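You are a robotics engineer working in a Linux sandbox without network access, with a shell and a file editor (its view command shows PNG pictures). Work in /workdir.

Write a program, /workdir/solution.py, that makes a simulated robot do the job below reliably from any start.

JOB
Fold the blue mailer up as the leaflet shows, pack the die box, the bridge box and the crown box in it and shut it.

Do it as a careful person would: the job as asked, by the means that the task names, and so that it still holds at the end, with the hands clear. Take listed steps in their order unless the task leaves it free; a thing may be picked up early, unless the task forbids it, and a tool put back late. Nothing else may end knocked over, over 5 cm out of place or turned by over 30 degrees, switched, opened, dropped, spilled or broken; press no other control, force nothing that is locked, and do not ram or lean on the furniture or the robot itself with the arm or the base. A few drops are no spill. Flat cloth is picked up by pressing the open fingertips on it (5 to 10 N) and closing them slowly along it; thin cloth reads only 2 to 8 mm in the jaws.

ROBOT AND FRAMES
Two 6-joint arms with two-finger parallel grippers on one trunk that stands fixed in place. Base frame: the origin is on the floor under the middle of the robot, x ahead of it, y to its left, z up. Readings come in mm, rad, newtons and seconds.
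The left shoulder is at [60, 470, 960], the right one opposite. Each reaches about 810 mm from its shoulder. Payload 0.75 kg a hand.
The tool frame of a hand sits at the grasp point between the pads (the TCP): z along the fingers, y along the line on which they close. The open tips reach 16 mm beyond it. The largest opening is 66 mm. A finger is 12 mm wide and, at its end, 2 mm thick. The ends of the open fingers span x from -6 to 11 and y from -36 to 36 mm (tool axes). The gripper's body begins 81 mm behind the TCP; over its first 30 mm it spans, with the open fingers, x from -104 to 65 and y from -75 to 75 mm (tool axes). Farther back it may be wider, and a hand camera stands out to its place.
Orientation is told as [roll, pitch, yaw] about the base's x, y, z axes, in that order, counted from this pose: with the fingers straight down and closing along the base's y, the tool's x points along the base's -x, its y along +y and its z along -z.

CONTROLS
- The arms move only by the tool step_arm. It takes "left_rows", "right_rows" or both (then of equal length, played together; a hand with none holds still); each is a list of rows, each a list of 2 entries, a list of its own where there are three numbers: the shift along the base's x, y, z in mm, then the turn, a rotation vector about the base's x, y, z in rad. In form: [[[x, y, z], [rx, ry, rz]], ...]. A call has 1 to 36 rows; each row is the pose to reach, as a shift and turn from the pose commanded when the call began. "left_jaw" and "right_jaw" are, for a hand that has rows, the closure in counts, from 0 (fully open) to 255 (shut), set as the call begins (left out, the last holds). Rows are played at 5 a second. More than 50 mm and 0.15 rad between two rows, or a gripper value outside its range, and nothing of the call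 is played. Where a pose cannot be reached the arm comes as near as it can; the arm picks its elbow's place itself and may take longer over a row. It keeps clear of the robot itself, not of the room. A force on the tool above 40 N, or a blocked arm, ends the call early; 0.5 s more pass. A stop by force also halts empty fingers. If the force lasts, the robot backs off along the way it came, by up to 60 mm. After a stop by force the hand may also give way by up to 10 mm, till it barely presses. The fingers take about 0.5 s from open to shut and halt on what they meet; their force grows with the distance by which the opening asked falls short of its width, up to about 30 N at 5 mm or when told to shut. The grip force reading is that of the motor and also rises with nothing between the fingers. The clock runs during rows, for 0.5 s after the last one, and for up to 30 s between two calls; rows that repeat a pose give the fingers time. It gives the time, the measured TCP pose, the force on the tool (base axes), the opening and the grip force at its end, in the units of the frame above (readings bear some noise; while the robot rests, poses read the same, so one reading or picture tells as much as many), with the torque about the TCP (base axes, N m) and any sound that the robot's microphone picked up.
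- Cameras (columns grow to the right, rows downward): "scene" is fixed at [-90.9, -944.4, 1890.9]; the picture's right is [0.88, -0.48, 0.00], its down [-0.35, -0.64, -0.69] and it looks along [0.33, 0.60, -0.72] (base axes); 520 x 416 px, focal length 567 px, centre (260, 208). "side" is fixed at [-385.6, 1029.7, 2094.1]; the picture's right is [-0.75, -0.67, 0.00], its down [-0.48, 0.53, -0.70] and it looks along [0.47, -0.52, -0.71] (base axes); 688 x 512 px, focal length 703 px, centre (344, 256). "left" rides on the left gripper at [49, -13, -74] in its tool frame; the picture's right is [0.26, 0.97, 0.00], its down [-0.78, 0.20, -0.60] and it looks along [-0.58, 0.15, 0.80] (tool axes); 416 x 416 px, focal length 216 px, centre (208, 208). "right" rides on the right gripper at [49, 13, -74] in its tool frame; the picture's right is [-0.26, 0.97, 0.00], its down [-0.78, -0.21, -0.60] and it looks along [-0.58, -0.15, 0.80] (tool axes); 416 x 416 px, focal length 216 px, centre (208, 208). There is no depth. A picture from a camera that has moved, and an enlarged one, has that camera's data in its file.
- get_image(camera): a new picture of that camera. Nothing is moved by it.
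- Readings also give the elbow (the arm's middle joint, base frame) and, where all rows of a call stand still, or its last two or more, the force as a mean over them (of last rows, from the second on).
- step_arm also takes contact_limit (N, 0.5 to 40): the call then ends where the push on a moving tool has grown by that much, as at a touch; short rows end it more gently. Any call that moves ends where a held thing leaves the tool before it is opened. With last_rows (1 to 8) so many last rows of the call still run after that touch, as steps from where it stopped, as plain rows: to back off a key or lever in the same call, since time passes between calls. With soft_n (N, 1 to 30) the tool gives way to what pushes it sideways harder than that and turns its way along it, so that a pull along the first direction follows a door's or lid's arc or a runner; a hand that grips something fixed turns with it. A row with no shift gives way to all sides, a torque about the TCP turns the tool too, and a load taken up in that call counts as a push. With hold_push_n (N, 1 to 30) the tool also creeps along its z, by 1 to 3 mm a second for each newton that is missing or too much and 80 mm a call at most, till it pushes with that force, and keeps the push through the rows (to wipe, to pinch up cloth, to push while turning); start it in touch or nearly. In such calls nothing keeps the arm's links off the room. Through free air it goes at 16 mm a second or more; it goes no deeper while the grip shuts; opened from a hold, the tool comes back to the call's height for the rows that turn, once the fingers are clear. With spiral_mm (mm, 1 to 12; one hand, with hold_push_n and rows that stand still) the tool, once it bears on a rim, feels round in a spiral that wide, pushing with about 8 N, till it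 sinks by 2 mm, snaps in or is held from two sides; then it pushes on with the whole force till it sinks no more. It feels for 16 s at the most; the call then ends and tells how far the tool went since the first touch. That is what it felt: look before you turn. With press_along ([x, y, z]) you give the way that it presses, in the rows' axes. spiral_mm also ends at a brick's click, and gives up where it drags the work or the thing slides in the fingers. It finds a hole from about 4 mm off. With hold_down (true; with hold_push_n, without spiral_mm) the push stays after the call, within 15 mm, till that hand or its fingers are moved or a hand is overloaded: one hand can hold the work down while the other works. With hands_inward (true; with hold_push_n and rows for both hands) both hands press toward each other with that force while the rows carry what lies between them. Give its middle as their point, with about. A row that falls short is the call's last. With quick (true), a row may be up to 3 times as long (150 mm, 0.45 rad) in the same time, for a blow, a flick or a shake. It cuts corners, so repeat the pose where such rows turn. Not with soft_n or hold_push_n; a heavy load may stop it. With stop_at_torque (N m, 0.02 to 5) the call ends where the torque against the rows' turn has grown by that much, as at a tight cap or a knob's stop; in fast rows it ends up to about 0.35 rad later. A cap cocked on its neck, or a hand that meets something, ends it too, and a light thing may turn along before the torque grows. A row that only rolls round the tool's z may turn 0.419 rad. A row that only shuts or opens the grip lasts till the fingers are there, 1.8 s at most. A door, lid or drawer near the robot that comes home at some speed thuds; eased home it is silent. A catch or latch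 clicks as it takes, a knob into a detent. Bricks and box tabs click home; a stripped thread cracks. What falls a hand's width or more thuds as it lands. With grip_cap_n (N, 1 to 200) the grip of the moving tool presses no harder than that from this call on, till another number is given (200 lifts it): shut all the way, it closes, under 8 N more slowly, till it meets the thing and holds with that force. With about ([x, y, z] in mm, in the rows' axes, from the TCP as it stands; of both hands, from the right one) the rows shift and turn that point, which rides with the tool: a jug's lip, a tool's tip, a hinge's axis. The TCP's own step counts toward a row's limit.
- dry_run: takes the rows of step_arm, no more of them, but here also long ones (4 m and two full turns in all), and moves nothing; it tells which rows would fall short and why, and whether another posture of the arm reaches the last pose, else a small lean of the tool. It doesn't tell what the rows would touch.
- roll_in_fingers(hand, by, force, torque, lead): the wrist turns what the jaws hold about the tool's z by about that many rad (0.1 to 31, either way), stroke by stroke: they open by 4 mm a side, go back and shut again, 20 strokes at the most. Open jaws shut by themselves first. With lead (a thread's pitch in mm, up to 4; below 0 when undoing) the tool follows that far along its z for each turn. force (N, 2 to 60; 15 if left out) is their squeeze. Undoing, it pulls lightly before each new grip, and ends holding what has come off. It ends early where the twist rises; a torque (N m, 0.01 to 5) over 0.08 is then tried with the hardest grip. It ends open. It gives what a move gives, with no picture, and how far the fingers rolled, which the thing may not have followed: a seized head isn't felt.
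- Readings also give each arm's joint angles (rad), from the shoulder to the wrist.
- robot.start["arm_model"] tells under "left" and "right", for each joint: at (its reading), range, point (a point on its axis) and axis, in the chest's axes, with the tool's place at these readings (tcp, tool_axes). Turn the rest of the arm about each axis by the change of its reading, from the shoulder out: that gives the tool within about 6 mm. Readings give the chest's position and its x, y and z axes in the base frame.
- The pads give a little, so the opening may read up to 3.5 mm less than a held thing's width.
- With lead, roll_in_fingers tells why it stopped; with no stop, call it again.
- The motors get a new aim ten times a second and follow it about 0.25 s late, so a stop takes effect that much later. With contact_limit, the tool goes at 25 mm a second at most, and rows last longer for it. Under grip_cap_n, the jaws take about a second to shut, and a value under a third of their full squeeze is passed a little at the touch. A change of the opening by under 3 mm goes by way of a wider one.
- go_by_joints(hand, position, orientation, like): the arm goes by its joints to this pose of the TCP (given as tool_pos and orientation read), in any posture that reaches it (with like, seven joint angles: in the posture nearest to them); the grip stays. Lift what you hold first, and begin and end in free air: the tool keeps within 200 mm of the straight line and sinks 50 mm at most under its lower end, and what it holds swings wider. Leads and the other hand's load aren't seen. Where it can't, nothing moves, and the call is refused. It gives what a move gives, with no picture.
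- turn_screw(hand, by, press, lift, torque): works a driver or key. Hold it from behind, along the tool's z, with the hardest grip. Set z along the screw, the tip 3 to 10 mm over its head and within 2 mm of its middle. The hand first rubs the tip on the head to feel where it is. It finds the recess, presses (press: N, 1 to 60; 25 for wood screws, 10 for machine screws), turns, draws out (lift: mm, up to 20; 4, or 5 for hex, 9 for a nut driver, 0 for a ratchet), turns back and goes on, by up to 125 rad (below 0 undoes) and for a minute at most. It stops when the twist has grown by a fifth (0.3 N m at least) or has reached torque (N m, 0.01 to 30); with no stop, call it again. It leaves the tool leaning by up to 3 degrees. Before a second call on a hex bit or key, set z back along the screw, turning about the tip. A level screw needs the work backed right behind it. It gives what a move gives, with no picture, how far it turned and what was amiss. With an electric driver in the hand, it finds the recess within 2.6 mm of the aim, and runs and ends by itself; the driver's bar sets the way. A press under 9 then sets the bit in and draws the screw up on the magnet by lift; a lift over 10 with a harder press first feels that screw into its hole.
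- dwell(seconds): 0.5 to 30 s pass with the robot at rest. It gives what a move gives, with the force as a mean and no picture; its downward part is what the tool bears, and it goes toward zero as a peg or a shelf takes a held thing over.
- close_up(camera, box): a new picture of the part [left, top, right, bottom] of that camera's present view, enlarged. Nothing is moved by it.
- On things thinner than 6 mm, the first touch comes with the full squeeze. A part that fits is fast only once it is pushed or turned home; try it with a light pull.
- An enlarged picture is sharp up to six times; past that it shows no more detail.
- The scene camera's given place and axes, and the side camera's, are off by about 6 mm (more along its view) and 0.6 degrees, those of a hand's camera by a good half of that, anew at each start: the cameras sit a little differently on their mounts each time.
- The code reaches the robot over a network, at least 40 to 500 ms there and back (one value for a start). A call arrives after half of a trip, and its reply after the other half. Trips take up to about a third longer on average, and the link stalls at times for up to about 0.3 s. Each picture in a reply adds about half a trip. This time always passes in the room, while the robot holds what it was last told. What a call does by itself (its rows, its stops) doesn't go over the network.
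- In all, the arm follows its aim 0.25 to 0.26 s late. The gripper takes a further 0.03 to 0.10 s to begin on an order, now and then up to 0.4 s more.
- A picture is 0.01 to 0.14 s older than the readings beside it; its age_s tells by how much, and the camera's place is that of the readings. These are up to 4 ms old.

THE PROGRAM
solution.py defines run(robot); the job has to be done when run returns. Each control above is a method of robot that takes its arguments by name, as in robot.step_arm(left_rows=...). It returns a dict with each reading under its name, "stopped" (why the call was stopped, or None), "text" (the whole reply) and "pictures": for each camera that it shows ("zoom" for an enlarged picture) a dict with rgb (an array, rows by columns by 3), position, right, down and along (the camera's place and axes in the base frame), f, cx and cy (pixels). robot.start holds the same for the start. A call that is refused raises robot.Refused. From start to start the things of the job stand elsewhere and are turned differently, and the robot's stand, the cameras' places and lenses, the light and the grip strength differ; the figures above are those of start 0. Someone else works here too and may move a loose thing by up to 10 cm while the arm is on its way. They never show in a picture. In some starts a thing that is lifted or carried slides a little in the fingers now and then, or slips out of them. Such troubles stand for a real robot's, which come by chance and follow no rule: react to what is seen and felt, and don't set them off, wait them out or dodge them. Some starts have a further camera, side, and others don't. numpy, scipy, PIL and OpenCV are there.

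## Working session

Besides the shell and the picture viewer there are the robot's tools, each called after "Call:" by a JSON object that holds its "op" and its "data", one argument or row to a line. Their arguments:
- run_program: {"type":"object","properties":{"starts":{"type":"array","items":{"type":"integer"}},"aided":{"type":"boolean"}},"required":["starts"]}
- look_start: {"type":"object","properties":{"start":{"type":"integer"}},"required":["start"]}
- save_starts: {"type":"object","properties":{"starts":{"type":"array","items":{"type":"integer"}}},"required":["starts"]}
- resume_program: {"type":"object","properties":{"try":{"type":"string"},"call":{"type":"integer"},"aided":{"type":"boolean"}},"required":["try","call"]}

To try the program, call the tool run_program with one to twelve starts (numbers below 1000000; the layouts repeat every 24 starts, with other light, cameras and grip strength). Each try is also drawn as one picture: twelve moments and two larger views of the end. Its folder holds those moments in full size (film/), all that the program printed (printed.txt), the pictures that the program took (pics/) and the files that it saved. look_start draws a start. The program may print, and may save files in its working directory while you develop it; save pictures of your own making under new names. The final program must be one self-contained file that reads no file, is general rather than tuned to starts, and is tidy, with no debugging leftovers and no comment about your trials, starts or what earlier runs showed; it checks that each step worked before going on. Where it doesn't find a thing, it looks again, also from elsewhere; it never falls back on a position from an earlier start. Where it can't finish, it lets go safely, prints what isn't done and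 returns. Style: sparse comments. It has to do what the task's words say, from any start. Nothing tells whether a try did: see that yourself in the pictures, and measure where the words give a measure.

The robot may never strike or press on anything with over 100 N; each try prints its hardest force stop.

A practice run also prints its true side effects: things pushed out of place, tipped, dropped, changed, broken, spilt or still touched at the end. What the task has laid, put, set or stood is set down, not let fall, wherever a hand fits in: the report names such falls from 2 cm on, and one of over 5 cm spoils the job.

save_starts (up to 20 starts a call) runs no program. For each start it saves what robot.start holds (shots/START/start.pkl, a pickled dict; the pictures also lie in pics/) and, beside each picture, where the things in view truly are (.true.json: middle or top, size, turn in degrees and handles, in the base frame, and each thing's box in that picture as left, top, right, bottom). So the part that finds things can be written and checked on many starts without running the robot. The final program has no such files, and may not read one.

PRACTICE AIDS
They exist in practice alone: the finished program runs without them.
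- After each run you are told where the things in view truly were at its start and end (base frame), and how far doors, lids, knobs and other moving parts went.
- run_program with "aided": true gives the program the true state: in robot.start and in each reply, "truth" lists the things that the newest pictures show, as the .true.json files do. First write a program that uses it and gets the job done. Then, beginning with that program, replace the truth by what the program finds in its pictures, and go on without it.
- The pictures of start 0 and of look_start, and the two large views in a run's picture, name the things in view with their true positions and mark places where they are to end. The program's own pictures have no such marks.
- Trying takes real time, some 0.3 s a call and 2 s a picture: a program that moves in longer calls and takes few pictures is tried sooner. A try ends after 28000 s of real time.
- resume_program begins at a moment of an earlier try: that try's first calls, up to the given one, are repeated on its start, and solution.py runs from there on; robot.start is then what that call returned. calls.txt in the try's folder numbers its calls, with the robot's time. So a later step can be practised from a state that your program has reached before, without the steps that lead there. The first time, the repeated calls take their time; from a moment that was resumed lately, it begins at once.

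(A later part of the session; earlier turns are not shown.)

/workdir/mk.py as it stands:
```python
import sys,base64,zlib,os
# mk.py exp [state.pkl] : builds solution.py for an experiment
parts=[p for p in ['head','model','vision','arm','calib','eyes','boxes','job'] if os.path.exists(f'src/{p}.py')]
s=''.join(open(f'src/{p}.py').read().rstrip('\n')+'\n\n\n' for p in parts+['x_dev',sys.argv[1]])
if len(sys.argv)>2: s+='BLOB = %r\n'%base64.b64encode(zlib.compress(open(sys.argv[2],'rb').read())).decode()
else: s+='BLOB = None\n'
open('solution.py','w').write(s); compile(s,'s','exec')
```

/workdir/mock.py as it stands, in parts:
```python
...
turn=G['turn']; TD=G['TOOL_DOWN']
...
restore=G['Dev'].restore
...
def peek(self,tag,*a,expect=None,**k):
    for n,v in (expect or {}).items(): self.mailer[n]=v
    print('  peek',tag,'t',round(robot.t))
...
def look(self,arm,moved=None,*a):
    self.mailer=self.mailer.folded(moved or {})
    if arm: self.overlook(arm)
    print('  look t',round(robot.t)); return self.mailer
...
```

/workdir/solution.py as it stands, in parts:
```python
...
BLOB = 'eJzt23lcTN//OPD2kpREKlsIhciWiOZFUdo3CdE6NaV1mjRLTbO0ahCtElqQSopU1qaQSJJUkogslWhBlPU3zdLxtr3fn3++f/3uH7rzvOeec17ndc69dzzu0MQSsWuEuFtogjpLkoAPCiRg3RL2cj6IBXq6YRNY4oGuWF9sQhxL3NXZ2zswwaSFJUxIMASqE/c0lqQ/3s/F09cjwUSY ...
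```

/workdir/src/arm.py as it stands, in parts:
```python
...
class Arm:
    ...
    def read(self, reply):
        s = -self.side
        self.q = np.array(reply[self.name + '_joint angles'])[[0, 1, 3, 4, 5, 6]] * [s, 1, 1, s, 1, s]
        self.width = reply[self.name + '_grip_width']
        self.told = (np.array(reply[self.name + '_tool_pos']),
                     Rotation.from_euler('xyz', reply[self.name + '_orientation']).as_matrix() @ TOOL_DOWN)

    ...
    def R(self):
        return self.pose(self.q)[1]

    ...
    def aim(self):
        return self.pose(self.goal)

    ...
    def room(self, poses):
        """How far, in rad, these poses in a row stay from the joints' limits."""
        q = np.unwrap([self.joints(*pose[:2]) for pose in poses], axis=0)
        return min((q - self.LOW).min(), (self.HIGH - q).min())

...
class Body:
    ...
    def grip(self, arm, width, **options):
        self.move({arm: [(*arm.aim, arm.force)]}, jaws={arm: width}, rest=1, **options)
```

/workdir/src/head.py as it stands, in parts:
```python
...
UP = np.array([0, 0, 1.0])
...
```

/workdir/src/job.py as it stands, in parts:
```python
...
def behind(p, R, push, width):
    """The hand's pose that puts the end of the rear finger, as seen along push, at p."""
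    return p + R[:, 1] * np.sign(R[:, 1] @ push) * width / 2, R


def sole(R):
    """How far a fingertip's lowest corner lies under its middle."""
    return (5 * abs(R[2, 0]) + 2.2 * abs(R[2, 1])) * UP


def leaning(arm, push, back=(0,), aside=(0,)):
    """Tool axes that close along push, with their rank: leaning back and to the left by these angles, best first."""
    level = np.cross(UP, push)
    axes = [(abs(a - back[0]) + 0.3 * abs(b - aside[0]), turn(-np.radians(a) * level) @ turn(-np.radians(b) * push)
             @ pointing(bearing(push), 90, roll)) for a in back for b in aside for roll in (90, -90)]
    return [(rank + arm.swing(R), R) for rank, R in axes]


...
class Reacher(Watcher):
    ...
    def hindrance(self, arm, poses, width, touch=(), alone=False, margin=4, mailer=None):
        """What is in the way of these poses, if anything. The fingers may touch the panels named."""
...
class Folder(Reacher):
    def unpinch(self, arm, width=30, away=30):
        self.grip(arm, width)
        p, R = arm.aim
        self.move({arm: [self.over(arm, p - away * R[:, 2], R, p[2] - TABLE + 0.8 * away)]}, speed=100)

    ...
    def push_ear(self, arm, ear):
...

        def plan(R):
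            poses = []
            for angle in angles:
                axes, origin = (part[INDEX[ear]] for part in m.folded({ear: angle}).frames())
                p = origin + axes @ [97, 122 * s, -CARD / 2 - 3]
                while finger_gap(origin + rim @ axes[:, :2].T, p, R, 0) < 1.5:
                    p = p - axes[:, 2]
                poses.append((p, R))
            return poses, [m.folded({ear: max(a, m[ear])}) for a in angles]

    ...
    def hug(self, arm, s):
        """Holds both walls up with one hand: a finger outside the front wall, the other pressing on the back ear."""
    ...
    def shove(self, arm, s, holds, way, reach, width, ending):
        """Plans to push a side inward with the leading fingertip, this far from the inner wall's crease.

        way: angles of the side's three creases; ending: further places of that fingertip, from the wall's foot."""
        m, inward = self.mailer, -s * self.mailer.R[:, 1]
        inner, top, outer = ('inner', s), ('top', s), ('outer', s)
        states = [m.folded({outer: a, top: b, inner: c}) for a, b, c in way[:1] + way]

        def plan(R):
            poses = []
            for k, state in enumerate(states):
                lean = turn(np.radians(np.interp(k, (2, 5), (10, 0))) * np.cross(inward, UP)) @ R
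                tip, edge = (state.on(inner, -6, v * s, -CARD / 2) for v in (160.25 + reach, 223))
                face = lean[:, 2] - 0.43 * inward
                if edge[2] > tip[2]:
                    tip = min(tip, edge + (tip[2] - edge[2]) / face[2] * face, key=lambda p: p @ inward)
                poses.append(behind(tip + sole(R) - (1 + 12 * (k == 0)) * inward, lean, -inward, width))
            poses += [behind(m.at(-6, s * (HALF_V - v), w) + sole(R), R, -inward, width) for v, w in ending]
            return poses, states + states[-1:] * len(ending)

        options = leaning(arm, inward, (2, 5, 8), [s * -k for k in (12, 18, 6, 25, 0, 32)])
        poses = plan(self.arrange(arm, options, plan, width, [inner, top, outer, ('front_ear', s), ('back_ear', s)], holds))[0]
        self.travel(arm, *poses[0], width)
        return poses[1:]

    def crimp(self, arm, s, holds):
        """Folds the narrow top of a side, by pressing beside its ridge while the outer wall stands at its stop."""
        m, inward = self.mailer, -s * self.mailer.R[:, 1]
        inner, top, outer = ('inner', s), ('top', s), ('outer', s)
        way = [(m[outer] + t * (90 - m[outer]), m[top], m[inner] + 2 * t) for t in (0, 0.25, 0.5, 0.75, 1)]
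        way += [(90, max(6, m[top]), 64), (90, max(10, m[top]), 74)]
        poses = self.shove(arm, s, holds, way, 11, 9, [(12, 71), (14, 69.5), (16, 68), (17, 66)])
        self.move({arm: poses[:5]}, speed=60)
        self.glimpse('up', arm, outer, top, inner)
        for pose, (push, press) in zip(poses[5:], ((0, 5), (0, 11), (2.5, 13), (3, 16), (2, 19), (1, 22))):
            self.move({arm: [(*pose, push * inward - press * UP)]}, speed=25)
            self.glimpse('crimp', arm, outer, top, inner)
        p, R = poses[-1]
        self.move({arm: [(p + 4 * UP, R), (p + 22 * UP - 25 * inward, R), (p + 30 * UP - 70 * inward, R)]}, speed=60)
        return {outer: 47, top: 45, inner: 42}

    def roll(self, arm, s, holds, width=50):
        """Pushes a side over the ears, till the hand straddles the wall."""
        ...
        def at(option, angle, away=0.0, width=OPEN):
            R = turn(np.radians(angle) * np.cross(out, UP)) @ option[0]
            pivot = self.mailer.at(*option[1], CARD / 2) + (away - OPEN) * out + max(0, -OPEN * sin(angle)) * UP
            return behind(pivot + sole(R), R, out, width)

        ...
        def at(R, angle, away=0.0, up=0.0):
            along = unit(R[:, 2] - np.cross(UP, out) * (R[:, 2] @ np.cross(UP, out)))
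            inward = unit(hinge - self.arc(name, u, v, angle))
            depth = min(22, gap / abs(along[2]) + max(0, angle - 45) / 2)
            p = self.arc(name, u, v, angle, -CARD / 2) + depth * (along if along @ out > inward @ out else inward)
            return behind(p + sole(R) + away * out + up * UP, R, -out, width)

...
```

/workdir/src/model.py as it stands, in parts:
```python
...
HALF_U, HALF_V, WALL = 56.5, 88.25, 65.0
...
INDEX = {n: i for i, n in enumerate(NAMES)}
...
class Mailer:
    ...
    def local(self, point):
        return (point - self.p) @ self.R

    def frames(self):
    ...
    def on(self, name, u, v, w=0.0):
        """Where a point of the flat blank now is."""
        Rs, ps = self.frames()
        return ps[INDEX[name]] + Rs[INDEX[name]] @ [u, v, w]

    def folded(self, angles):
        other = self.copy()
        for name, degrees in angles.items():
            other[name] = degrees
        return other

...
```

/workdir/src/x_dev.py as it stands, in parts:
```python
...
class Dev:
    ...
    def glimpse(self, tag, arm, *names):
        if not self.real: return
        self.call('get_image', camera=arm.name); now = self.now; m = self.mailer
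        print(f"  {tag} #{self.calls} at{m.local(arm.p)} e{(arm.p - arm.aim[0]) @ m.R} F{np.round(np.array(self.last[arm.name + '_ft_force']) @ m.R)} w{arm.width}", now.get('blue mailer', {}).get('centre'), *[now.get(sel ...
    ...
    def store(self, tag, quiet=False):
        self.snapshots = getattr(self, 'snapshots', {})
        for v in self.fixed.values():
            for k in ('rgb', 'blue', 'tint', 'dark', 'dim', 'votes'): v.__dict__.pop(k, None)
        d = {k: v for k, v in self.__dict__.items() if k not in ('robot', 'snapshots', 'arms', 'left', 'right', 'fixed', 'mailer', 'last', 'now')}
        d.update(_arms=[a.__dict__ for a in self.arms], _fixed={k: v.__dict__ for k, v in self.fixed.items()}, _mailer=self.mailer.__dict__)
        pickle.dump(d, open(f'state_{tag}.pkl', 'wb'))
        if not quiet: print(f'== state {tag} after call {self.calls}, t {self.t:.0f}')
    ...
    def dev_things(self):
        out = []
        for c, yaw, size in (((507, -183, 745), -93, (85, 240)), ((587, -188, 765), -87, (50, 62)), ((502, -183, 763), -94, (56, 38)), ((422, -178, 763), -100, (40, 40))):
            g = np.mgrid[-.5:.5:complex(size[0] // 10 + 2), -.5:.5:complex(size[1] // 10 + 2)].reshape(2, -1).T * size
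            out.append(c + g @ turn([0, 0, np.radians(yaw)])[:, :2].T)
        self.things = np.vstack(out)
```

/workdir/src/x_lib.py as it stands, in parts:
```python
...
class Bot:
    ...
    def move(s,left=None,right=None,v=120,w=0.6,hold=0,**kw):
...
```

Call:
{"op": "resume_program", "data": {
  "try": "075_start22",
  "call": 218,
  "aided": true
}}

```text
start 22: the program crashed; ended at 569 s after 50 calls; force stops 0; side effects: case mailer right front ear is still touched; picture: runs/082_start22/film.png
truly, at the start (base frame, mm): blue mailer middle [374.0, 163.0, 741.0], turned -80.0 degrees; die box middle [587.0, -188.0, 755.0], turned -87.0 degrees; blue mailer inside top [378.0, 164.0, 743.0], turned -80.0 degrees; bridge box middle [502.0, -183.0, 754.0], turned -94.0 degrees; crown box middle [422.0, -178.0, 754.0], turned -100.0 degrees; blue mailer front wall middle [286.0, 148.0, 741.0], turned to 0.0 degrees (shut 90.0, open 0.0); blue mailer right front ear middle [306.0, 40.0, 741.0], turned to -0.0 degrees (shut 90.0, open 0.0); blue mailer right outer wall middle [395.0, 44.0, 741.0], turned to -0.0 degrees (shut 90.0, open 0.0); blue mailer right wall top middle [401.0, 9.0, 741.0], turned to 0.0 degrees (shut 90.0, open 0.0); blue mailer back wall middle [461.0, 179.0, 741.0], turned to 0.0 degrees (shut 90.0, open 0.0); blue mailer left front ear middle [268.0, 256.0, 741.0], turned to -0.0 degrees (shut 90.0, open 0.0); blue mailer right back ear middle [479.0, 70.0, 741.0], turned to 0.0 degrees (shut 90.0, open 0.0); blue mailer left outer wall middle [353.0, 282.0, 741.0], turned to -0.0 degrees (shut 90.0, open 0.0); blue mailer right inner wall middle [407.0, -26.0, 741.0], turned to 0.0 degrees (shut 90.0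, open 0.0); blue mailer left wall top middle [346.0, 318.0, 741.0], turned to 0.0 degrees (shut 90.0, open 0.0); blue mailer left back ear middle [441.0, 287.0, 741.0], turned to 0.0 degrees (shut 90.0, open 0.0)
truly, at the end (base frame, mm): blue mailer middle [406.0, 89.0, 741.0], turned -64.0 degrees; die box middle [587.0, -188.0, 755.0], turned -87.0 degrees; blue mailer inside top [409.0, 91.0, 743.0], turned -64.0 degrees; bridge box middle [502.0, -183.0, 754.0], turned -94.0 degrees; crown box middle [422.0, -178.0, 754.0], turned -100.0 degrees; blue mailer front wall middle [344.0, 60.0, 771.0], turned to 68.3 degrees (shut 90.0, open 0.0); blue mailer right front ear middle [404.0, -11.0, 780.0], turned to 80.1 degrees (shut 90.0, open 0.0); blue mailer left front ear middle [327.0, 149.0, 780.0], turned to 82.6 degrees (shut 90.0, open 0.0); blue mailer right outer wall middle [458.0, -20.0, 742.0], turned to 0.1 degrees (shut 90.0, open 0.0); blue mailer left inner wall middle [340.0, 224.0, 819.0], turned to 37.4 degrees (shut 90.0, open 0.0); blue mailer right back ear middle [497.0, 40.0, 781.0], turned to 92.1 degrees (shut 90.0, open 0.0); blue mailer back wall middle [477.0, 124.0, 765.0], turned to 45.4 degrees (shut 90.0, open 0.0); blue mailer left outer wall middle [356.0, 191.0, 762.0], turned to 39.6 degrees (shut 90.0, open 0.0); blue mailer right wall top middle [474.0, -52.0, 742.0], turned to -0.3 degrees (shut 90.0, open 0.0); blue mailer left back ear middle [422.0, 194.0, 781.0], turned to 86.2 degrees (shut 90.0, open 0.0); blue mailer left wall top middle [344.0, 216.0, 785.0], turned to 1.4 degrees (shut 90.0, open 0.0)
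truly, parts that move: blue mailer front wall turns from 90 (shut) to 0 (open) degrees: 0 at the start, 0 to 91.1 on the way, 68.3 at the end; blue mailer right front ear turns from 90 (shut) to 0 (open) degrees: -0 at the start, -0 to 80.7 on the way, 80.1 at the end; blue mailer right outer wall turns from 90 (shut) to 0 (open) degrees: -0 at the start, -0 to 0.4 on the way, 0.1 at the end; blue mailer right wall top turns from 90 (shut) to 0 (open) degrees: 0 at the start, -0.4 to 0 on the way, -0.3 at the end; blue mailer back wall turns from 90 (shut) to 0 (open) degrees: 0 at the start, 0 to 92.4 on the way, 45.4 at the end; blue mailer left front ear turns from 90 (shut) to 0 (open) degrees: -0 at the start, -0 to 83.4 on the way, 82.6 at the end; blue mailer right back ear turns from 90 (shut) to 0 (open) degrees: 0 at the start, 0 to 96.9 on the way, 92.1 at the end; blue mailer left outer wall turns from 90 (shut) to 0 (open) degrees: -0 at the start, -0 to 53 on the way, 39.6 at the end
2.7
  saw z15 #238 t514 [372.9 144.1] 11.4 e[ 0.9 -1.9  0.5] -0.6 0.67 fr=86(88) ba=95? li=1(10) lfe=77(83) li=45(37) rbe=89(93)
== state free after call 238, t 514
     left z[0.53, -0.18, -0.83]>[0.53, -0.03, -0.85] x[-0.8 -0.1 -0.5] other at[-26.5 -62.8  57. ] z[-0.01, 0.93, -0.37] gap 99
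  up #242 at[-7.2 87.2 83.4] e[-1.2 -0.1 -0. ] F[-2.  8.  2.] w8.9 [402.0, 90.0, 742.0] 49.7 2.0 40.2
  crimp #244 at[-10.5  86.5  73.1] e[-4.5  3.3 -6.6] F[-2.  7.  2.] w8.9 [403.0, 90.0, 741.0] 48.9 2.6 44.1
  crimp #246 at[-15.6  87.5  65.3] e[ -9.6   5.8 -11.8] F[-1.  4.  3.] w8.9 [403.0, 89.0, 741.0] 49.3 2.5 43.9
  crimp #248 at[-20.3  80.5  61. ] e[-14.3  -0.3 -12.6] F[-3.  7.  2.] w8.9 [404.0, 89.0, 741.0] 51.8 2.4 43.2
  crimp #250 at[-24.6  78.8  56.2] e[-18.6   0.  -15.9] F[-2.  5.  2.] w8.9 [404.0, 89.0, 741.0] 53.0 2.4 42.9
  crimp #252 at[-27.5  80.8  50.7] e[-21.5   4.1 -19.9] F[-2.  8.  2.] w8.9 [404.0, 89.0, 741.0] 52.5 2.2 42.3
  crimp #254 at[-29.   82.7  45.7] e[-23.    7.  -22.9] F[-2.  6.  2.] w8.9 [404.0, 89.0, 741.0] 51.9 2.1 41.7
  saw z16 #260 t548 [374.8 138.2] 11.7 e[-31.2  49.2   0.5] -14.3 0.06 fr=86(69) ba=95(45) lfe=78(83) lo=69(40) lt=10(1) li=42(38)
  saw z17 #260 t548 [432.5  98.4] 17.6 e[26.5  9.4  0.5] -8.4 0.08 fr=86(69) ba=95(45) lfe=77(83) lo=39 lt=51(1) li=42(38)
  saw z18 #264 t557 [374.3 139.2] 11.0 e[-31.7  50.2   0.5] -15.0 0.06 fr=85(68) ba=95(45) lfe=78(83) lo=78(40) lt=7(1)
  saw z19 #264 t557 [460.9  97.5] 7.5 e[54.9  8.5  0.5] -18.5 0.07 fr=86(68) ba=97(45) lfe=77(83) lo=47(40) lt=45(1) li=42(38)
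  saw z20 #268 t567 [374.  139.8] 11.2 e[-32.   50.8   0.5] -14.8 0.05 fr=86(68) ba=94(45) lfe=78(83) lo=81(40) lt=16(1) li=30(37) rbe=88(92)
  saw z21 #268 t567 [406.3  88. ] 25.2 e[ 0.3 -1.   0.5] -0.8 0.25 fr=86(68) ba=95(45) lfe=77(83) lo=37(40) lt=6(1) li=40(37) rbe=88(92)
Traceback (most recent call last):
  File "solution.py", line 1627, in run
    b.look(L, b.crimp(L, 1, None)); w('crimped'); b.store('crimped')
    ~~~~~~^^^^^^^^^^^^^^^^^^^^^^^^
  File "solution.py", line 1522, in look
    m = super().look(*a, **k); self.store(str(self.calls), quiet=True); return m
  File "solution.py", line 1053, in look
    raise Trouble('the mailer was lost from sight')
<run_path>.Trouble: the mailer was lost from sight
```

```bash
cd /workdir; head -12 runs/082_start22/printed.txt; sed -n '236,243p' runs/082_start22/calls.txt | cut -c1-200
```

```text
  up #220 at[-38.3 -92.8 139.8] e[ 0.1 -0.3 -0. ] F[-11. -14.  -2.] w65.6 [369.0, 146.0, 741.0] None 88.9 17.5 79.4 None
 #220 t489 l at[ 39.1  72.3 125.7] e[-2.8  0.3  3.3] F[ 8.  0. 16.] w2.6
     right z[0.09, 0.93, -0.36]>[-0.0, 0.93, -0.37] x[ 0.2 -0.4 -0.9] other at[ 41.9  72.  122.3] z[0.1, -0.87, -0.49] gap 104
  swung #223 at[-26.6 -64.1  58. ] e[-0.6 -0.1 -1. ] F[-12.  -6.   4.] w65.6 [369.0, 146.0, 742.0] 91.1 None 79.4 92.2
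  landed #225 at[-29.  -66.9  51.3] e[-3.  -2.9 -5.6] F[-10.  -6.  14.] w65.5 [370.0, 146.0, 741.0] 89.0 None 79.4 92.4
   hug [370.0, 146.0, 741.0] -78.0 0 fw=89 lbe=88 liw=37 llw=-3 lid=14 rbe=92 rfe=79
  alone #233 at[-28.4 -67.5  50.1] e[-2.4 -3.5 -6.9] F[-8. -4. 12.] w65.5 [372.0, 146.0, 741.0] 88.6 92.4 9.9 79.4 92.7
  saw z15 #238 t514 [372.9 144.1] 11.4 e[ 0.9 -1.9  0.5] -0.6 0.67 fr=86(88) ba=95? li=1(10) lfe=77(83) li=45(37) rbe=89(93)
== state free after call 238, t 514
     left z[0.53, -0.18, -0.83]>[0.53, -0.03, -0.85] x[-0.8 -0.1 -0.5] other at[-26.5 -62.8  57. ] z[-0.01, 0.93, -0.37] gap 99
  up #242 at[-7.2 87.2 83.4] e[-1.2 -0.1 -0. ] F[-2.  8.  2.] w8.9 [402.0, 90.0, 742.0] 49.7 2.0 40.2
  crimp #244 at[-10.5  86.5  73.1] e[-4.5  3.3 -6.6] F[-2.  7.  2.] w8.9 [403.0, 90.0, 741.0] 48.9 2.6 44.1
236 514.8 s close_up
237 515.4 s close_up
238 516.0 s get_image
239 520.4 s step_arm
240 524.3 s step_arm
241 528.0 s step_arm
242 528.3 s get_image
243 530.0 s step_arm
```

View /workdir/runs/082_start22/z15_look.png

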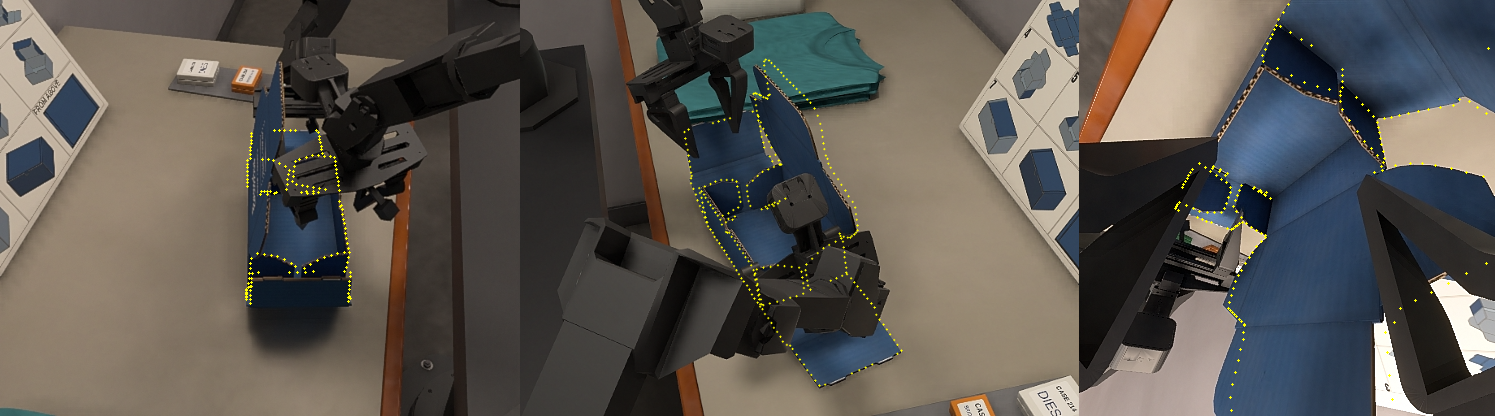

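View /workdir/runs/082_start22/film.png

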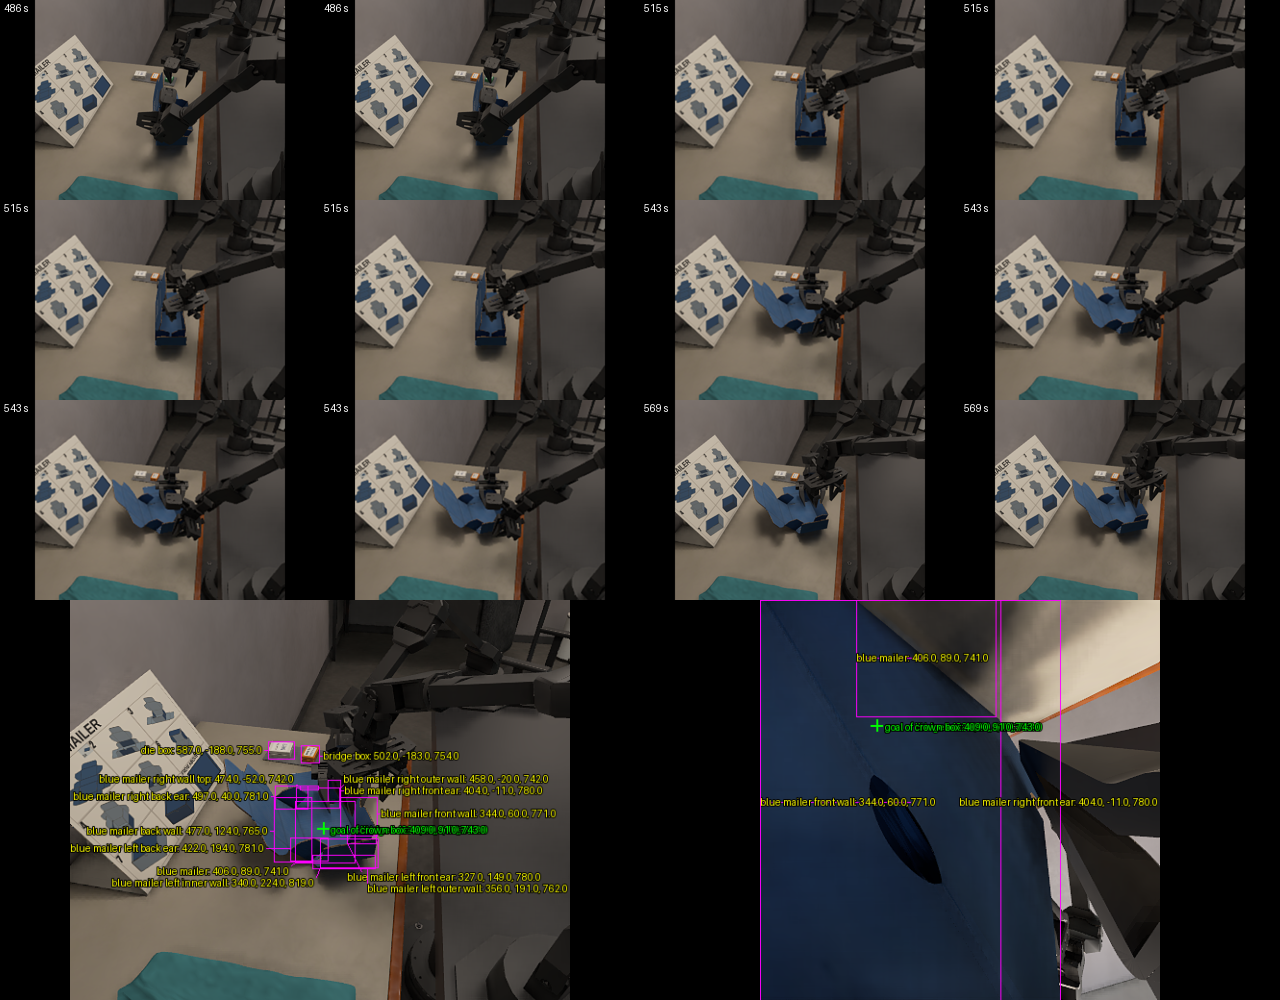

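```bash
cd /workdir; cat > src/e32.py <<'E'
class X(Dev, Job): pass
def run(robot):
    b = X.__new__(X).restore(robot, BLOB); L, R = b.arms; o, t, i = [(k, 1) for k in ('outer', 'top', 'inner')]
    b.T = {}; b.dev_things(); b.probing = 1; m = b.mailer; m['back'] = 92; m['lid'] = 3; m[i] = 38; inward = -m.R[:, 1]
    def g(tag):
        b.glimpse(tag, L, o, t, i, 'front', 'back', ('front_ear', 1), ('back_ear', 1)); print('      R', m.local(R.p))
    b.move({R: [(R.aim[0], R.aim[1], 2 * m.R[:, 0] - 13 * UP)]}); g('R13')
    way = [(m[o] + k * (90 - m[o]), m[t], m[i] + 2 * k) for k in (0, 0.25, 0.5, 0.75, 1)]
    way += [(90, 6, 64), (90, 10, 74)]
    poses = b.shove(L, 1, None, way, 11, 9, [(12, 71), (14, 69.5), (16, 68), (17, 66)]); g('before')
    for k, pose in enumerate(poses[:5]):
        b.move({L: [pose]}, speed=60); g(f'up{k}')
        if b.real and np.linalg.norm(np.array(b.now['blue mailer']['centre']) - [372, 146, 741]) > 9: return b.peek('slid', keep=True)
    b.store('up')
    for pose, (push, press) in zip(poses[5:], ((0, 5), (0, 11), (2.5, 13), (3, 16), (2, 19), (1, 22))):
        b.move({L: [(*pose, push * inward - press * UP)]}, speed=25); g('crimp')
    b.peek('crimp', keep=True)
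E
python mk.py e32 runs/082_start22/state_238.pkl && python mock.py 2>&1 | tail -3
```

```text
      R [-26.5 -62.8  57. ]
      R [-26.5 -62.8  57. ]
  peek crimp t 20
```

Call:
{"op": "resume_program", "data": {
  "try": "082_start22",
  "call": 238,
  "aided": true
}}

```text
start 22: the program ran to its end; ended at 533 s after 15 calls; force stops 0; side effects: case mailer front is still touched; case mailer right back ear is still touched; case mailer left inner is still touched; picture: runs/083_start22/film.png
truly, at the start (base frame, mm): blue mailer middle [374.0, 163.0, 741.0], turned -80.0 degrees; die box middle [587.0, -188.0, 755.0], turned -87.0 degrees; blue mailer inside top [378.0, 164.0, 743.0], turned -80.0 degrees; bridge box middle [502.0, -183.0, 754.0], turned -94.0 degrees; crown box middle [422.0, -178.0, 754.0], turned -100.0 degrees; blue mailer front wall middle [286.0, 148.0, 741.0], turned to 0.0 degrees (shut 90.0, open 0.0); blue mailer right front ear middle [306.0, 40.0, 741.0], turned to -0.0 degrees (shut 90.0, open 0.0); blue mailer right outer wall middle [395.0, 44.0, 741.0], turned to -0.0 degrees (shut 90.0, open 0.0); blue mailer right wall top middle [401.0, 9.0, 741.0], turned to 0.0 degrees (shut 90.0, open 0.0); blue mailer back wall middle [461.0, 179.0, 741.0], turned to 0.0 degrees (shut 90.0, open 0.0); blue mailer left front ear middle [268.0, 256.0, 741.0], turned to -0.0 degrees (shut 90.0, open 0.0); blue mailer right back ear middle [479.0, 70.0, 741.0], turned to 0.0 degrees (shut 90.0, open 0.0); blue mailer left outer wall middle [353.0, 282.0, 741.0], turned to -0.0 degrees (shut 90.0, open 0.0); blue mailer right inner wall middle [407.0, -26.0, 741.0], turned to 0.0 degrees (shut 90.0, open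 0.0); blue mailer left wall top middle [346.0, 318.0, 741.0], turned to 0.0 degrees (shut 90.0, open 0.0); blue mailer left back ear middle [441.0, 287.0, 741.0], turned to 0.0 degrees (shut 90.0, open 0.0)
truly, at the end (base frame, mm): blue mailer middle [383.0, 137.0, 745.0], turned -76.0 degrees; die box middle [587.0, -188.0, 755.0], turned -87.0 degrees; blue mailer inside top [386.0, 138.0, 746.0], turned -76.0 degrees; bridge box middle [502.0, -183.0, 754.0], turned -94.0 degrees; crown box middle [422.0, -178.0, 754.0], turned -100.0 degrees; blue mailer left inner wall middle [351.0, 264.0, 836.0], turned to 40.0 degrees (shut 90.0, open 0.0); blue mailer right front ear middle [373.0, 41.0, 773.0], turned to 79.4 degrees (shut 90.0, open 0.0); blue mailer left wall top middle [351.0, 264.0, 801.0], turned to 1.6 degrees (shut 90.0, open 0.0); blue mailer right back ear middle [432.0, 62.0, 772.0], turned to 92.4 degrees (shut 90.0, open 0.0); blue mailer left outer wall middle [356.0, 242.0, 773.0], turned to 49.1 degrees (shut 90.0, open 0.0); blue mailer right outer wall middle [412.0, 19.0, 742.0], turned to 2.5 degrees (shut 90.0, open 0.0); blue mailer left lid wing middle [400.0, 241.0, 867.0], turned to -0.1 degrees (shut 90.0, open 0.0); blue mailer front wall middle [327.0, 122.0, 777.0], turned to 88.2 degrees (shut 90.0, open 0.0); blue mailer left front ear middle [330.0, 212.0, 780.0], turned to 84.9 degrees (shut 90.0, open 0.0); blue mailer left back ear middle [391.0, 226.0, 778.0], turned to 88.2 degrees (shut 90.0, open 0.0); blue mailer right lid wing middle [449.0, 45.0, 860.0], turned to 0.4 degrees (shut 90.0, open 0.0)
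truly, parts that move: blue mailer front wall turns from 90 (shut) to 0 (open) degrees: 0 at the start, 0 to 91.1 on the way, 88.2 at the end; blue mailer right front ear turns from 90 (shut) to 0 (open) degrees: -0 at the start, -0 to 79.4 on the way, 79.4 at the end; blue mailer right outer wall turns from 90 (shut) to 0 (open) degrees: -0 at the start, -0 to 2.5 on the way, 2.5 at the end; blue mailer right wall top turns from 90 (shut) to 0 (open) degrees: 0 at the start, -0.4 to 0 on the way, -0.4 at the end; blue mailer back wall turns from 90 (shut) to 0 (open) degrees: 0 at the start, 0 to 92.4 on the way, 92.4 at the end; blue mailer left front ear turns from 90 (shut) to 0 (open) degrees: -0 at the start, -0 to 85 on the way, 84.9 at the end; blue mailer right back ear turns from 90 (shut) to 0 (open) degrees: 0 at the start, 0 to 92.7 on the way, 92.4 at the end; blue mailer left outer wall turns from 90 (shut) to 0 (open) degrees: -0 at the start, -0 to 49.5 on the way, 49.1 at the end
  R13 #240 at[-32.6  83.  119.7] e[-0.4  0.6 -1. ] F[ 1. -0.  3.] w66.1 [372.0, 146.0, 743.0] None 1.2 37.4 88.1 None 82.9 None
      R [-28.  -67.3  49.6]
     left z[0.21, -0.2, -0.96]>[0.21, -0.03, -0.98] x[1.  0.  0.2] other at[-26.5 -62.8  57. ] z[-0.01, 0.93, -0.37] gap 99
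  before #243 at[  4.8 191.7  56.4] e[-0.   0.1  1. ] F[ 0. -2.  3.] w8.7 [372.0, 146.0, 743.0] 38.2 1.2 37.4 88.0 None 82.8 None
      R [-28.3 -67.8  48.5]
  up0 #245 at[  5.1 180.1  55.1] e[ 0.3  0.5 -0.3] F[-3.  5.  2.] w8.7 [372.0, 146.0, 742.0] 38.2 1.2 37.3 88.0 None 82.7 None
      R [-28.3 -67.8  48.5]
  up1 #247 at[  4.2 155.8  65.9] e[-1.1  1.4 -1.6] F[-2.  4. -2.] w8.7 [373.0, 146.0, 742.0] 47.7 1.5 39.2 87.8 None 84.3 88.1
      R [-28.3 -67.8  48.5]
  up2 #249 at[  7.6 140.5  74.6] e[ 2.7 11.5 -1.8] F[-6. 16.  5.] w7.4 [382.0, 137.0, 744.0] 49.4 1.6 39.4 88.2 None 85.0 88.2
      R [-17.3 -77.7  48.3]
   slid [383.0, 137.0, 745.0] -76.0 2 fw=88 lbe=88 lfe=85 liw=40 low=49 lwt=2 rbe=92 rfe=79 row=2
```

```bash
cd /workdir
cat > src/e31.py <<'E'
class X(Dev, Job): pass
def run(robot):
    b = X.__new__(X).restore(robot, BLOB); L, R = b.arms; o, t, i = [(k, 1) for k in ('outer', 'top', 'inner')]
    b.T = {}; b.dev_things(); b.probing = 1
    w = lambda tag: b.glimpse(tag, R, 'front', 'back', 'lid', ('front_ear', -1), ('back_ear', -1))
    m = b.mailer; fr = lambda a, c: m.folded({'back': a, 'lid': c}); G = fr(89, 13).frames()[0][INDEX['lid']].T @ L.aim[1]
    pose = lambda a, c: (fr(a, c).on('lid', 180, 72), fr(a, c).frames()[0][INDEX['lid']] @ G)
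    print([(c, round(L.room([pose(92, c)]), 2), b.hindrance(L, [pose(92, c)], 4, ['lid', ('wing', 1)], True, mailer=fr(92, c))) for c in (0, -20, -30, -40, -50)])
    b.move({L: [(*pose(83, 14), -8 * UP), (*pose(93, 8), -8 * UP - 2.5 * m.R[:, 0])]}, speed=30)
    m['back'], m['lid'] = 91, 10
    b.hug(R, -1)
    b.move({L: [(*pose(93, c), -2 * UP - 2 * m.R[:, 0]) for c in (8, -8, -24, -40)]}, speed=60); w('bent')
    b.move({L: [(*pose(92, -28), -m.R[:, 0]), pose(92, -16)]}, speed=60); m['lid'] = -16
    b.unpinch(L); w('alone'); b.look(L, {'lid': -16, 'back': 91, 'front': 88}); b.store('free')
    if b.mailer['back'] < 75: return
    b.look(L, b.crimp(L, 1, None)); w('crimped'); b.store('crimped')
    b.roll(L, 1, None); b.store('rolled')
    g = lambda tag: b.glimpse(tag, L, o, t, i, 'front', 'back')
    g('loose'); p, A = L.aim
    for cap in (7, 20):
        b.grip(L, 0, grip_cap_n=cap); g(f'cap{cap}')
        b.move({L: [(p - 2 * UP, A, -12 * UP)]}, speed=20, rest=2); g('down')
        b.move({L: [(L.p, A)]}, speed=20); p = L.p
    b.store('pressed')
    b.grip(L, 20, grip_cap_n=200); g('open20'); b.grip(L, 36); g('open36'); b.peek('open', keep=True)
E
python mk.py e31 runs/075_start22/state_218.pkl && python mock.py 2>&1 | tail -8
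```

```text
[(0, np.float64(0.33), None), (-20, np.float64(0.76), None), (-30, np.float64(0.67), None), (-40, np.float64(0.58), None), (-50, np.float64(0.49), None)]
     right z[0.09, 0.93, -0.36]>[-0.0, 0.93, -0.37] x[ 0.2 -0.4 -0.9] other at[ 41.9  72.  122.3] z[0.1, -0.87, -0.49] gap 104
  look t 26
     left z[0.21, -0.2, -0.96]>[0.21, -0.03, -0.98] x[-1.  -0.  -0.2] other at[-26. -64.  57.] z[-0.0, 0.93, -0.37] gap 99
  look t 48
     left z[0.21, -0.2, -0.96]>[0.21, -0.03, -0.98] x[1.  0.  0.2] other at[-26. -64.  57.] z[-0.0, 0.93, -0.37] gap 91
  peek open t 72
```

Call:
{"op": "resume_program", "data": {
  "try": "075_start22",
  "call": 218,
  "aided": true
}}

```text
start 22: the program ran to its end; ended at 590 s after 70 calls; force stops 0; side effects: case mailer front is still touched; case mailer left inner is still touched; case mailer right back ear is still touched; picture: runs/084_start22/film.png
truly, at the start (base frame, mm): blue mailer middle [374.0, 163.0, 741.0], turned -80.0 degrees; die box middle [587.0, -188.0, 755.0], turned -87.0 degrees; blue mailer inside top [378.0, 164.0, 743.0], turned -80.0 degrees; bridge box middle [502.0, -183.0, 754.0], turned -94.0 degrees; crown box middle [422.0, -178.0, 754.0], turned -100.0 degrees; blue mailer front wall middle [286.0, 148.0, 741.0], turned to 0.0 degrees (shut 90.0, open 0.0); blue mailer right front ear middle [306.0, 40.0, 741.0], turned to -0.0 degrees (shut 90.0, open 0.0); blue mailer right outer wall middle [395.0, 44.0, 741.0], turned to -0.0 degrees (shut 90.0, open 0.0); blue mailer right wall top middle [401.0, 9.0, 741.0], turned to 0.0 degrees (shut 90.0, open 0.0); blue mailer back wall middle [461.0, 179.0, 741.0], turned to 0.0 degrees (shut 90.0, open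 0.0); blue mailer left front ear middle [268.0, 256.0, 741.0], turned to -0.0 degrees (shut 90.0, open 0.0); blue mailer right back ear middle [479.0, 70.0, 741.0], turned to 0.0 degrees (shut 90.0, open 0.0); blue mailer left outer wall middle [353.0, 282.0, 741.0], turned to -0.0 degrees (shut 90.0, open 0.0); blue mailer right inner wall middle [407.0, -26.0, 741.0], turned to 0.0 degrees (shut 90.0, open 0.0); blue mailer left wall top middle [346.0, 318.0, 741.0], turned to 0.0 degrees (shut 90.0, open 0.0); blue mailer left back ear middle [441.0, 287.0, 741.0], turned to 0.0 degrees (shut 90.0, open 0.0)
truly, at the end (base frame, mm): blue mailer middle [374.0, 149.0, 742.0], turned -77.0 degrees; die box middle [587.0, -188.0, 755.0], turned -87.0 degrees; blue mailer inside top [378.0, 150.0, 743.0], turned -77.0 degrees; bridge box middle [502.0, -183.0, 754.0], turned -94.0 degrees; crown box middle [422.0, -178.0, 754.0], turned -100.0 degrees; blue mailer left outer wall middle [355.0, 235.0, 774.0], turned to 89.4 degrees (shut 90.0, open 0.0); blue mailer left inner wall middle [358.0, 222.0, 780.0], turned to 113.1 degrees (shut 90.0, open 0.0); blue mailer left front ear middle [324.0, 225.0, 774.0], turned to 89.5 degrees (shut 90.0, open 0.0); blue mailer right front ear middle [362.0, 54.0, 773.0], turned to 79.3 degrees (shut 90.0, open 0.0); blue mailer left wall top middle [356.0, 233.0, 809.0], turned to 51.8 degrees (shut 90.0, open 0.0); blue mailer left back ear middle [386.0, 239.0, 772.0], turned to 89.5 degrees (shut 90.0, open 0.0); blue mailer right back ear middle [423.0, 71.0, 772.0], turned to 85.7 degrees (shut 90.0, open 0.0); blue mailer right outer wall middle [401.0, 31.0, 742.0], turned to 0.5 degrees (shut 90.0, open 0.0);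 blue mailer front wall middle [318.0, 136.0, 774.0], turned to 88.0 degrees (shut 90.0, open 0.0); blue mailer right wall top middle [409.0, -4.0, 742.0], turned to -0.3 degrees (shut 90.0, open 0.0); blue mailer back wall middle [429.0, 161.0, 774.0], turned to 91.4 degrees (shut 90.0, open 0.0)
truly, parts that move: blue mailer front wall turns from 90 (shut) to 0 (open) degrees: 0 at the start, 0 to 91.3 on the way, 88 at the end; blue mailer right front ear turns from 90 (shut) to 0 (open) degrees: -0 at the start, -0 to 79.4 on the way, 79.3 at the end; blue mailer right outer wall turns from 90 (shut) to 0 (open) degrees: -0 at the start, -0 to 0.6 on the way, 0.5 at the end; blue mailer right wall top turns from 90 (shut) to 0 (open) degrees: 0 at the start, -0.4 to 0 on the way, -0.3 at the end; blue mailer back wall turns from 90 (shut) to 0 (open) degrees: 0 at the start, 0 to 92.4 on the way, 91.4 at the end; blue mailer left front ear turns from 90 (shut) to 0 (open) degrees: -0 at the start, -0 to 90.1 on the way, 89.5 at the end; blue mailer right back ear turns from 90 (shut) to 0 (open) degrees: 0 at the start, 0 to 92.2 on the way, 85.7 at the end; blue mailer left outer wall turns from 90 (shut) to 0 (open) degrees: -0 at the start, -0 to 90.4 on the way, 89.4 at the end
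-25.2 -62.7  57. ] z[-0.0, 0.93, -0.37] gap 99
  up #239 at[-5.2 89.4 82.3] e[0.8 1.6 0.3] F[-3.  8.  2.] w9.0 [371.0, 146.0, 741.0] 87.6 2.4 41.6
  crimp #241 at[-5.5 86.4 77.4] e[ 0.5  3.2 -0.7] F[-1.  7.  6.] w9.0 [371.0, 146.0, 741.0] 89.4 6.4 56.7
  crimp #243 at[-4.6 84.  74.4] e[ 1.4  2.3 -1.1] F[-0.  5. 10.] w8.7 [371.0, 146.0, 741.0] 89.5 11.7 76.6
  crimp #245 at[-5.5 81.2 71.4] e[ 0.5  0.4 -0.5] F[ 1.  7. 15.] w8.2 [371.0, 146.0, 741.0] 90.4 25.0 77.6
  crimp #247 at[-5.1 80.4 70.4] e[ 0.9  1.7 -0.1] F[ 2.  9. 17.] w8.7 [371.0, 146.0, 741.0] 90.4 37.8 67.9
  crimp #249 at[-5.1 79.9 68.8] e[ 0.9  3.2 -0.2] F[-1. 12. 22.] w9.8 [371.0, 146.0, 741.0] 90.4 44.8 63.9
  crimp #251 at[-5.2 79.7 68.4] e[0.8 4.  1.5] F[-0.  9. 31.] w9.8 [371.0, 146.0, 741.0] 90.4 48.7 59.5
  saw z15 #257 t547 [372.3 144.5] 12.4 e[ 0.3 -0.5  0.5] -0.6 0.72 lbe=90? lo=47? lt=35(25) rbe=88(92)
  crimped #258 at[-27.6 -66.3  50.1] e[-0.5 -3.4 -6.9] F[-4.  1. 11.] w65.6 [372.0, 145.0, 741.0] 87.7 92.4 -16.6 79.4 92.1
== state crimped after call 258, t 547
     left z[0.21, -0.2, -0.96]>[0.21, -0.03, -0.98] x[1.  0.  0.2] other at[-27.1 -62.9  57. ] z[0.01, 0.93, -0.37] gap 90
  roll #262 at[-6.1 78.9 80. ] e[-0.1  1.1  0.2] F[-3.  8.  1.] w49.7 [373.0, 145.0, 741.0] 87.7 29.8 50.1
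  roll #264 at[-5.8 84.7 39. ] e[ 0.2 -3.   1.7] F[ 1. -4.  6.] w50.2 [373.0, 145.0, 741.0] 89.8 47.6 99.6
  roll #266 at[-5.5 82.7 23.3] e[ 0.5 -2.   1.1] F[-2.  5.  5.] w50.2 [373.0, 145.0, 741.0] 89.7 46.2 108.1
== state rolled after call 269, t 570
  loose #270 at[-5.1 82.9 22.8] e[ 0.9 -1.9  0.6] F[-3.  1.  3.] w17.3 [373.0, 148.0, 742.0] 90.4 45.9 125.3 88.4 91.4
  cap7 #272 at[-4.4 83.5 22.6] e[ 1.6 -1.3  0.3] F[-3.  3.  2.] w12.9 [373.0, 149.0, 742.0] 90.4 49.5 124.4 88.4 91.4
  down #274 at[-6.3 84.3 17.8] e[-0.3 -0.4 -2.4] F[ 2. -3.  8.] w10.1 [373.0, 149.0, 741.0] 90.4 57.2 121.2 88.4 91.3
  cap20 #277 at[-4.8 85.3 16.7] e[ 1.5  1.  -1.1] F[-3.  4.  1.] w8.6 [374.0, 149.0, 742.0] 90.4 59.9 119.7 88.4 91.3
  down #279 at[-4.7 85.1 16.5] e[-0.3  0.6  0.9] F[-4.  3. 18.] w8.7 [374.0, 149.0, 741.0] 90.4 60.4 119.2 88.4 91.3
== state pressed after call 280, t 583
  open20 #282 at[-4.6 84.6 16.4] e[ 0.1 -0.5 -0. ] F[ 3. -7. -5.] w19.4 [374.0, 149.0, 742.0] 90.0 55.4 117.2 88.1 91.4
  open36 #284 at[-3.4 85.2 17.4] e[1.3 0.1 0.9] F[ 2. -4. -4.] w35.9 [374.0, 149.0, 742.0] 89.4 51.8 113.1 88.0 91.4
   open [374.0, 149.0, 742.0] -77.0 0 bw=91 fw=88 lbe=90 lfe=90 liw=113 low=89 lwt=52 rbe=86 rfe=79
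```

```bash
cd /workdir; cat runs/084_start22/printed.txt | cut -c1-170 | head -16
```

```text
[(0, np.float64(0.33), None), (-20, np.float64(0.76), None), (-30, np.float64(0.67), None), (-40, np.float64(0.58), None), (-50, np.float64(0.49), None)]
     right z[0.09, 0.93, -0.36]>[-0.0, 0.93, -0.37] x[ 0.2 -0.4 -0.9] other at[ 41.9  72.  122.3] z[0.1, -0.87, -0.49] gap 104
  swung #222 at[-27.4 -64.2  57.7] e[-1.4 -0.2 -1.2] F[-12.  -7.   4.] w65.6 [369.0, 146.0, 742.0] 91.3 None 79.4 92.2
  landed #224 at[-28.4 -67.2  51.5] e[-2.4 -3.2 -5.5] F[-8. -3. 14.] w65.2 [370.0, 146.0, 742.0] 89.0 None 79.4 91.6
  bent #226 at[-28.9 -67.1  50.8] e[-2.9 -3.1 -6.2] F[-8. -3. 13.] w65.8 [370.0, 146.0, 741.0] 88.8 92.4 -37.3 79.4 92.1
  alone #230 at[-28.1 -66.9  51.2] e[-2.  -2.9 -5.8] F[-6. -2. 11.] w65.7 [371.0, 146.0, 741.0] 88.5 92.4 -16.9 79.4 92.2
  saw z14 #235 t516 [371.2 143.8] 11.8 e[ 0.2 -2.2  0.5] -0.2 0.63 fr=88 li=-14(-17) lfe=77(83) li=44(37) rbe=89(92)
== state free after call 235, t 516
     left z[0.21, -0.2, -0.96]>[0.21, -0.03, -0.98] x[-1.  -0.  -0.2] other at[-25.2 -62.7  57. ] z[-0.0, 0.93, -0.37] gap 99
  up #239 at[-5.2 89.4 82.3] e[0.8 1.6 0.3] F[-3.  8.  2.] w9.0 [371.0, 146.0, 741.0] 87.6 2.4 41.6
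  crimp #241 at[-5.5 86.4 77.4] e[ 0.5  3.2 -0.7] F[-1.  7.  6.] w9.0 [371.0, 146.0, 741.0] 89.4 6.4 56.7
  crimp #243 at[-4.6 84.  74.4] e[ 1.4  2.3 -1.1] F[-0.  5. 10.] w8.7 [371.0, 146.0, 741.0] 89.5 11.7 76.6
  crimp #245 at[-5.5 81.2 71.4] e[ 0.5  0.4 -0.5] F[ 1.  7. 15.] w8.2 [371.0, 146.0, 741.0] 90.4 25.0 77.6
  crimp #247 at[-5.1 80.4 70.4] e[ 0.9  1.7 -0.1] F[ 2.  9. 17.] w8.7 [371.0, 146.0, 741.0] 90.4 37.8 67.9
  crimp #249 at[-5.1 79.9 68.8] e[ 0.9  3.2 -0.2] F[-1. 12. 22.] w9.8 [371.0, 146.0, 741.0] 90.4 44.8 63.9
  crimp #251 at[-5.2 79.7 68.4] e[0.8 4.  1.5] F[-0.  9. 31.] w9.8 [371.0, 146.0, 741.0] 90.4 48.7 59.5
```

```bash
cd /workdir
python - <<'E'
s=open('src/job.py').read()
s=s.replace("""        def plan(R):
            poses = []
            for k, state in enumerate(states):
                lean = turn(np.radians(np.interp(k, (2, 5), (10, 0))) * np.cross(inward, UP)) @ R""","""        def lead(p, R):
            return behind(p + sole(R), R, -inward, width) if width else (p + sole(R) - 5 * inward, R)

        def plan(R):
            poses = []
            for k, state in enumerate(states):
                lean = turn(np.radians(np.interp(k, (2, 5), (10, 0))) * np.cross(inward, UP)) @ R""")
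s=s.replace("poses.append(behind(tip + sole(R) - (1 + 12 * (k == 0)) * inward, lean, -inward, width))","poses.append(lead(tip - (1 + 12 * (k == 0)) * inward, lean))")
s=s.replace("poses += [behind(m.at(-6, s * (HALF_V - v), w) + sole(R), R, -inward, width) for v, w in ending]","poses += [lead(m.at(-6, s * (HALF_V - v), w), R) for v, w in ending]")
s=s.replace("""        options = leaning(arm, inward, (2, 5, 8), [s * -k for k in (12, 18, 6, 25, 0, 32)])
""","""        if width:
            options = leaning(arm, inward, (2, 5, 8), [s * -k for k in (12, 18, 6, 25, 0, 32)])
        else:
            options = leaning(arm, m.R[:, 0], (10, 16, 4, 22, 28), [s * k for k in (3, 8, -2)])
""")
s=s.replace("""        way += [(90, max(6, m[top]), 64), (90, max(10, m[top]), 74)]
        poses = self.shove(arm, s, holds, way, 11, 9, [(12, 71), (14, 69.5), (16, 68), (17, 66)])""","""        way += [(90, max(6, m[top]), 64), (90, max(10, m[top]), 76)]
        poses = self.shove(arm, s, holds, way, 8, 0, [(10, 72.5), (12, 71), (13.5, 68.5), (14, 66), (14, 65)])""")
s=s.replace("((0, 5), (0, 11), (2.5, 13), (3, 16), (2, 19), (1, 22))","((1, 5), (3, 11), (6, 16), (6, 19), (3, 20), (1, 20), (0, 24))")
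s=s.replace("[(p + 4 * UP, R), (p + 22 * UP - 25 * inward, R), (p + 30 * UP - 70 * inward, R)]","[(p + 4 * UP, R), (p + 15 * UP - 15 * inward, R), (p + 30 * UP - 70 * inward, R)]")
open('src/job.py','w').write(s)
E
cat > src/e33.py <<'E'
class X(Dev, Job): pass
def run(robot):
    b = X.__new__(X).restore(robot, BLOB); L, R = b.arms; o, t, i = [(k, 1) for k in ('outer', 'top', 'inner')]
    b.T = {}; b.dev_things(); b.probing = 1; b.mailer[i] = 40
    b.look(L, b.crimp(L, 1, None)); b.store('crimped')
    b.roll(L, 1, None); b.store('rolled')
    g = lambda tag: b.glimpse(tag, L, o, t, i, 'front', 'back')
    g('loose'); p, A = L.aim
    b.grip(L, 0, grip_cap_n=10); g(f'cap')
    for d, f in ((3, 12), (6, 18), (9, 22)):
        b.move({L: [(p - d * UP, A, -f * UP)]}, speed=20, rest=2); g('down')
    b.move({L: [(L.p, A)]}, speed=20)
    b.store('pressed')
    b.grip(L, 20, grip_cap_n=200); g('open20'); b.grip(L, 36); g('open36'); b.peek('open', keep=True)
E
python mk.py e33 runs/084_start22/state_free.pkl && python mock.py 2>&1 | tail -8
```

```text
     left z[0.17, -0.22, -0.96]>[0.17, -0.05, -0.98] x[ 0.   1.  -0.2] other at[-25.2 -62.7  57. ] z[-0.0, 0.93, -0.37] gap 99
  look t 21
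     left z[0.21, -0.2, -0.96]>[0.21, -0.03, -0.98] x[1.  0.  0.2] other at[-25.2 -62.7  57. ] z[-0.0, 0.93, -0.37] gap 90
   MOCK call 258 left body near ('inner', 1)
   MOCK call 259 left body near ('inner', 1)
  peek open t 44
```

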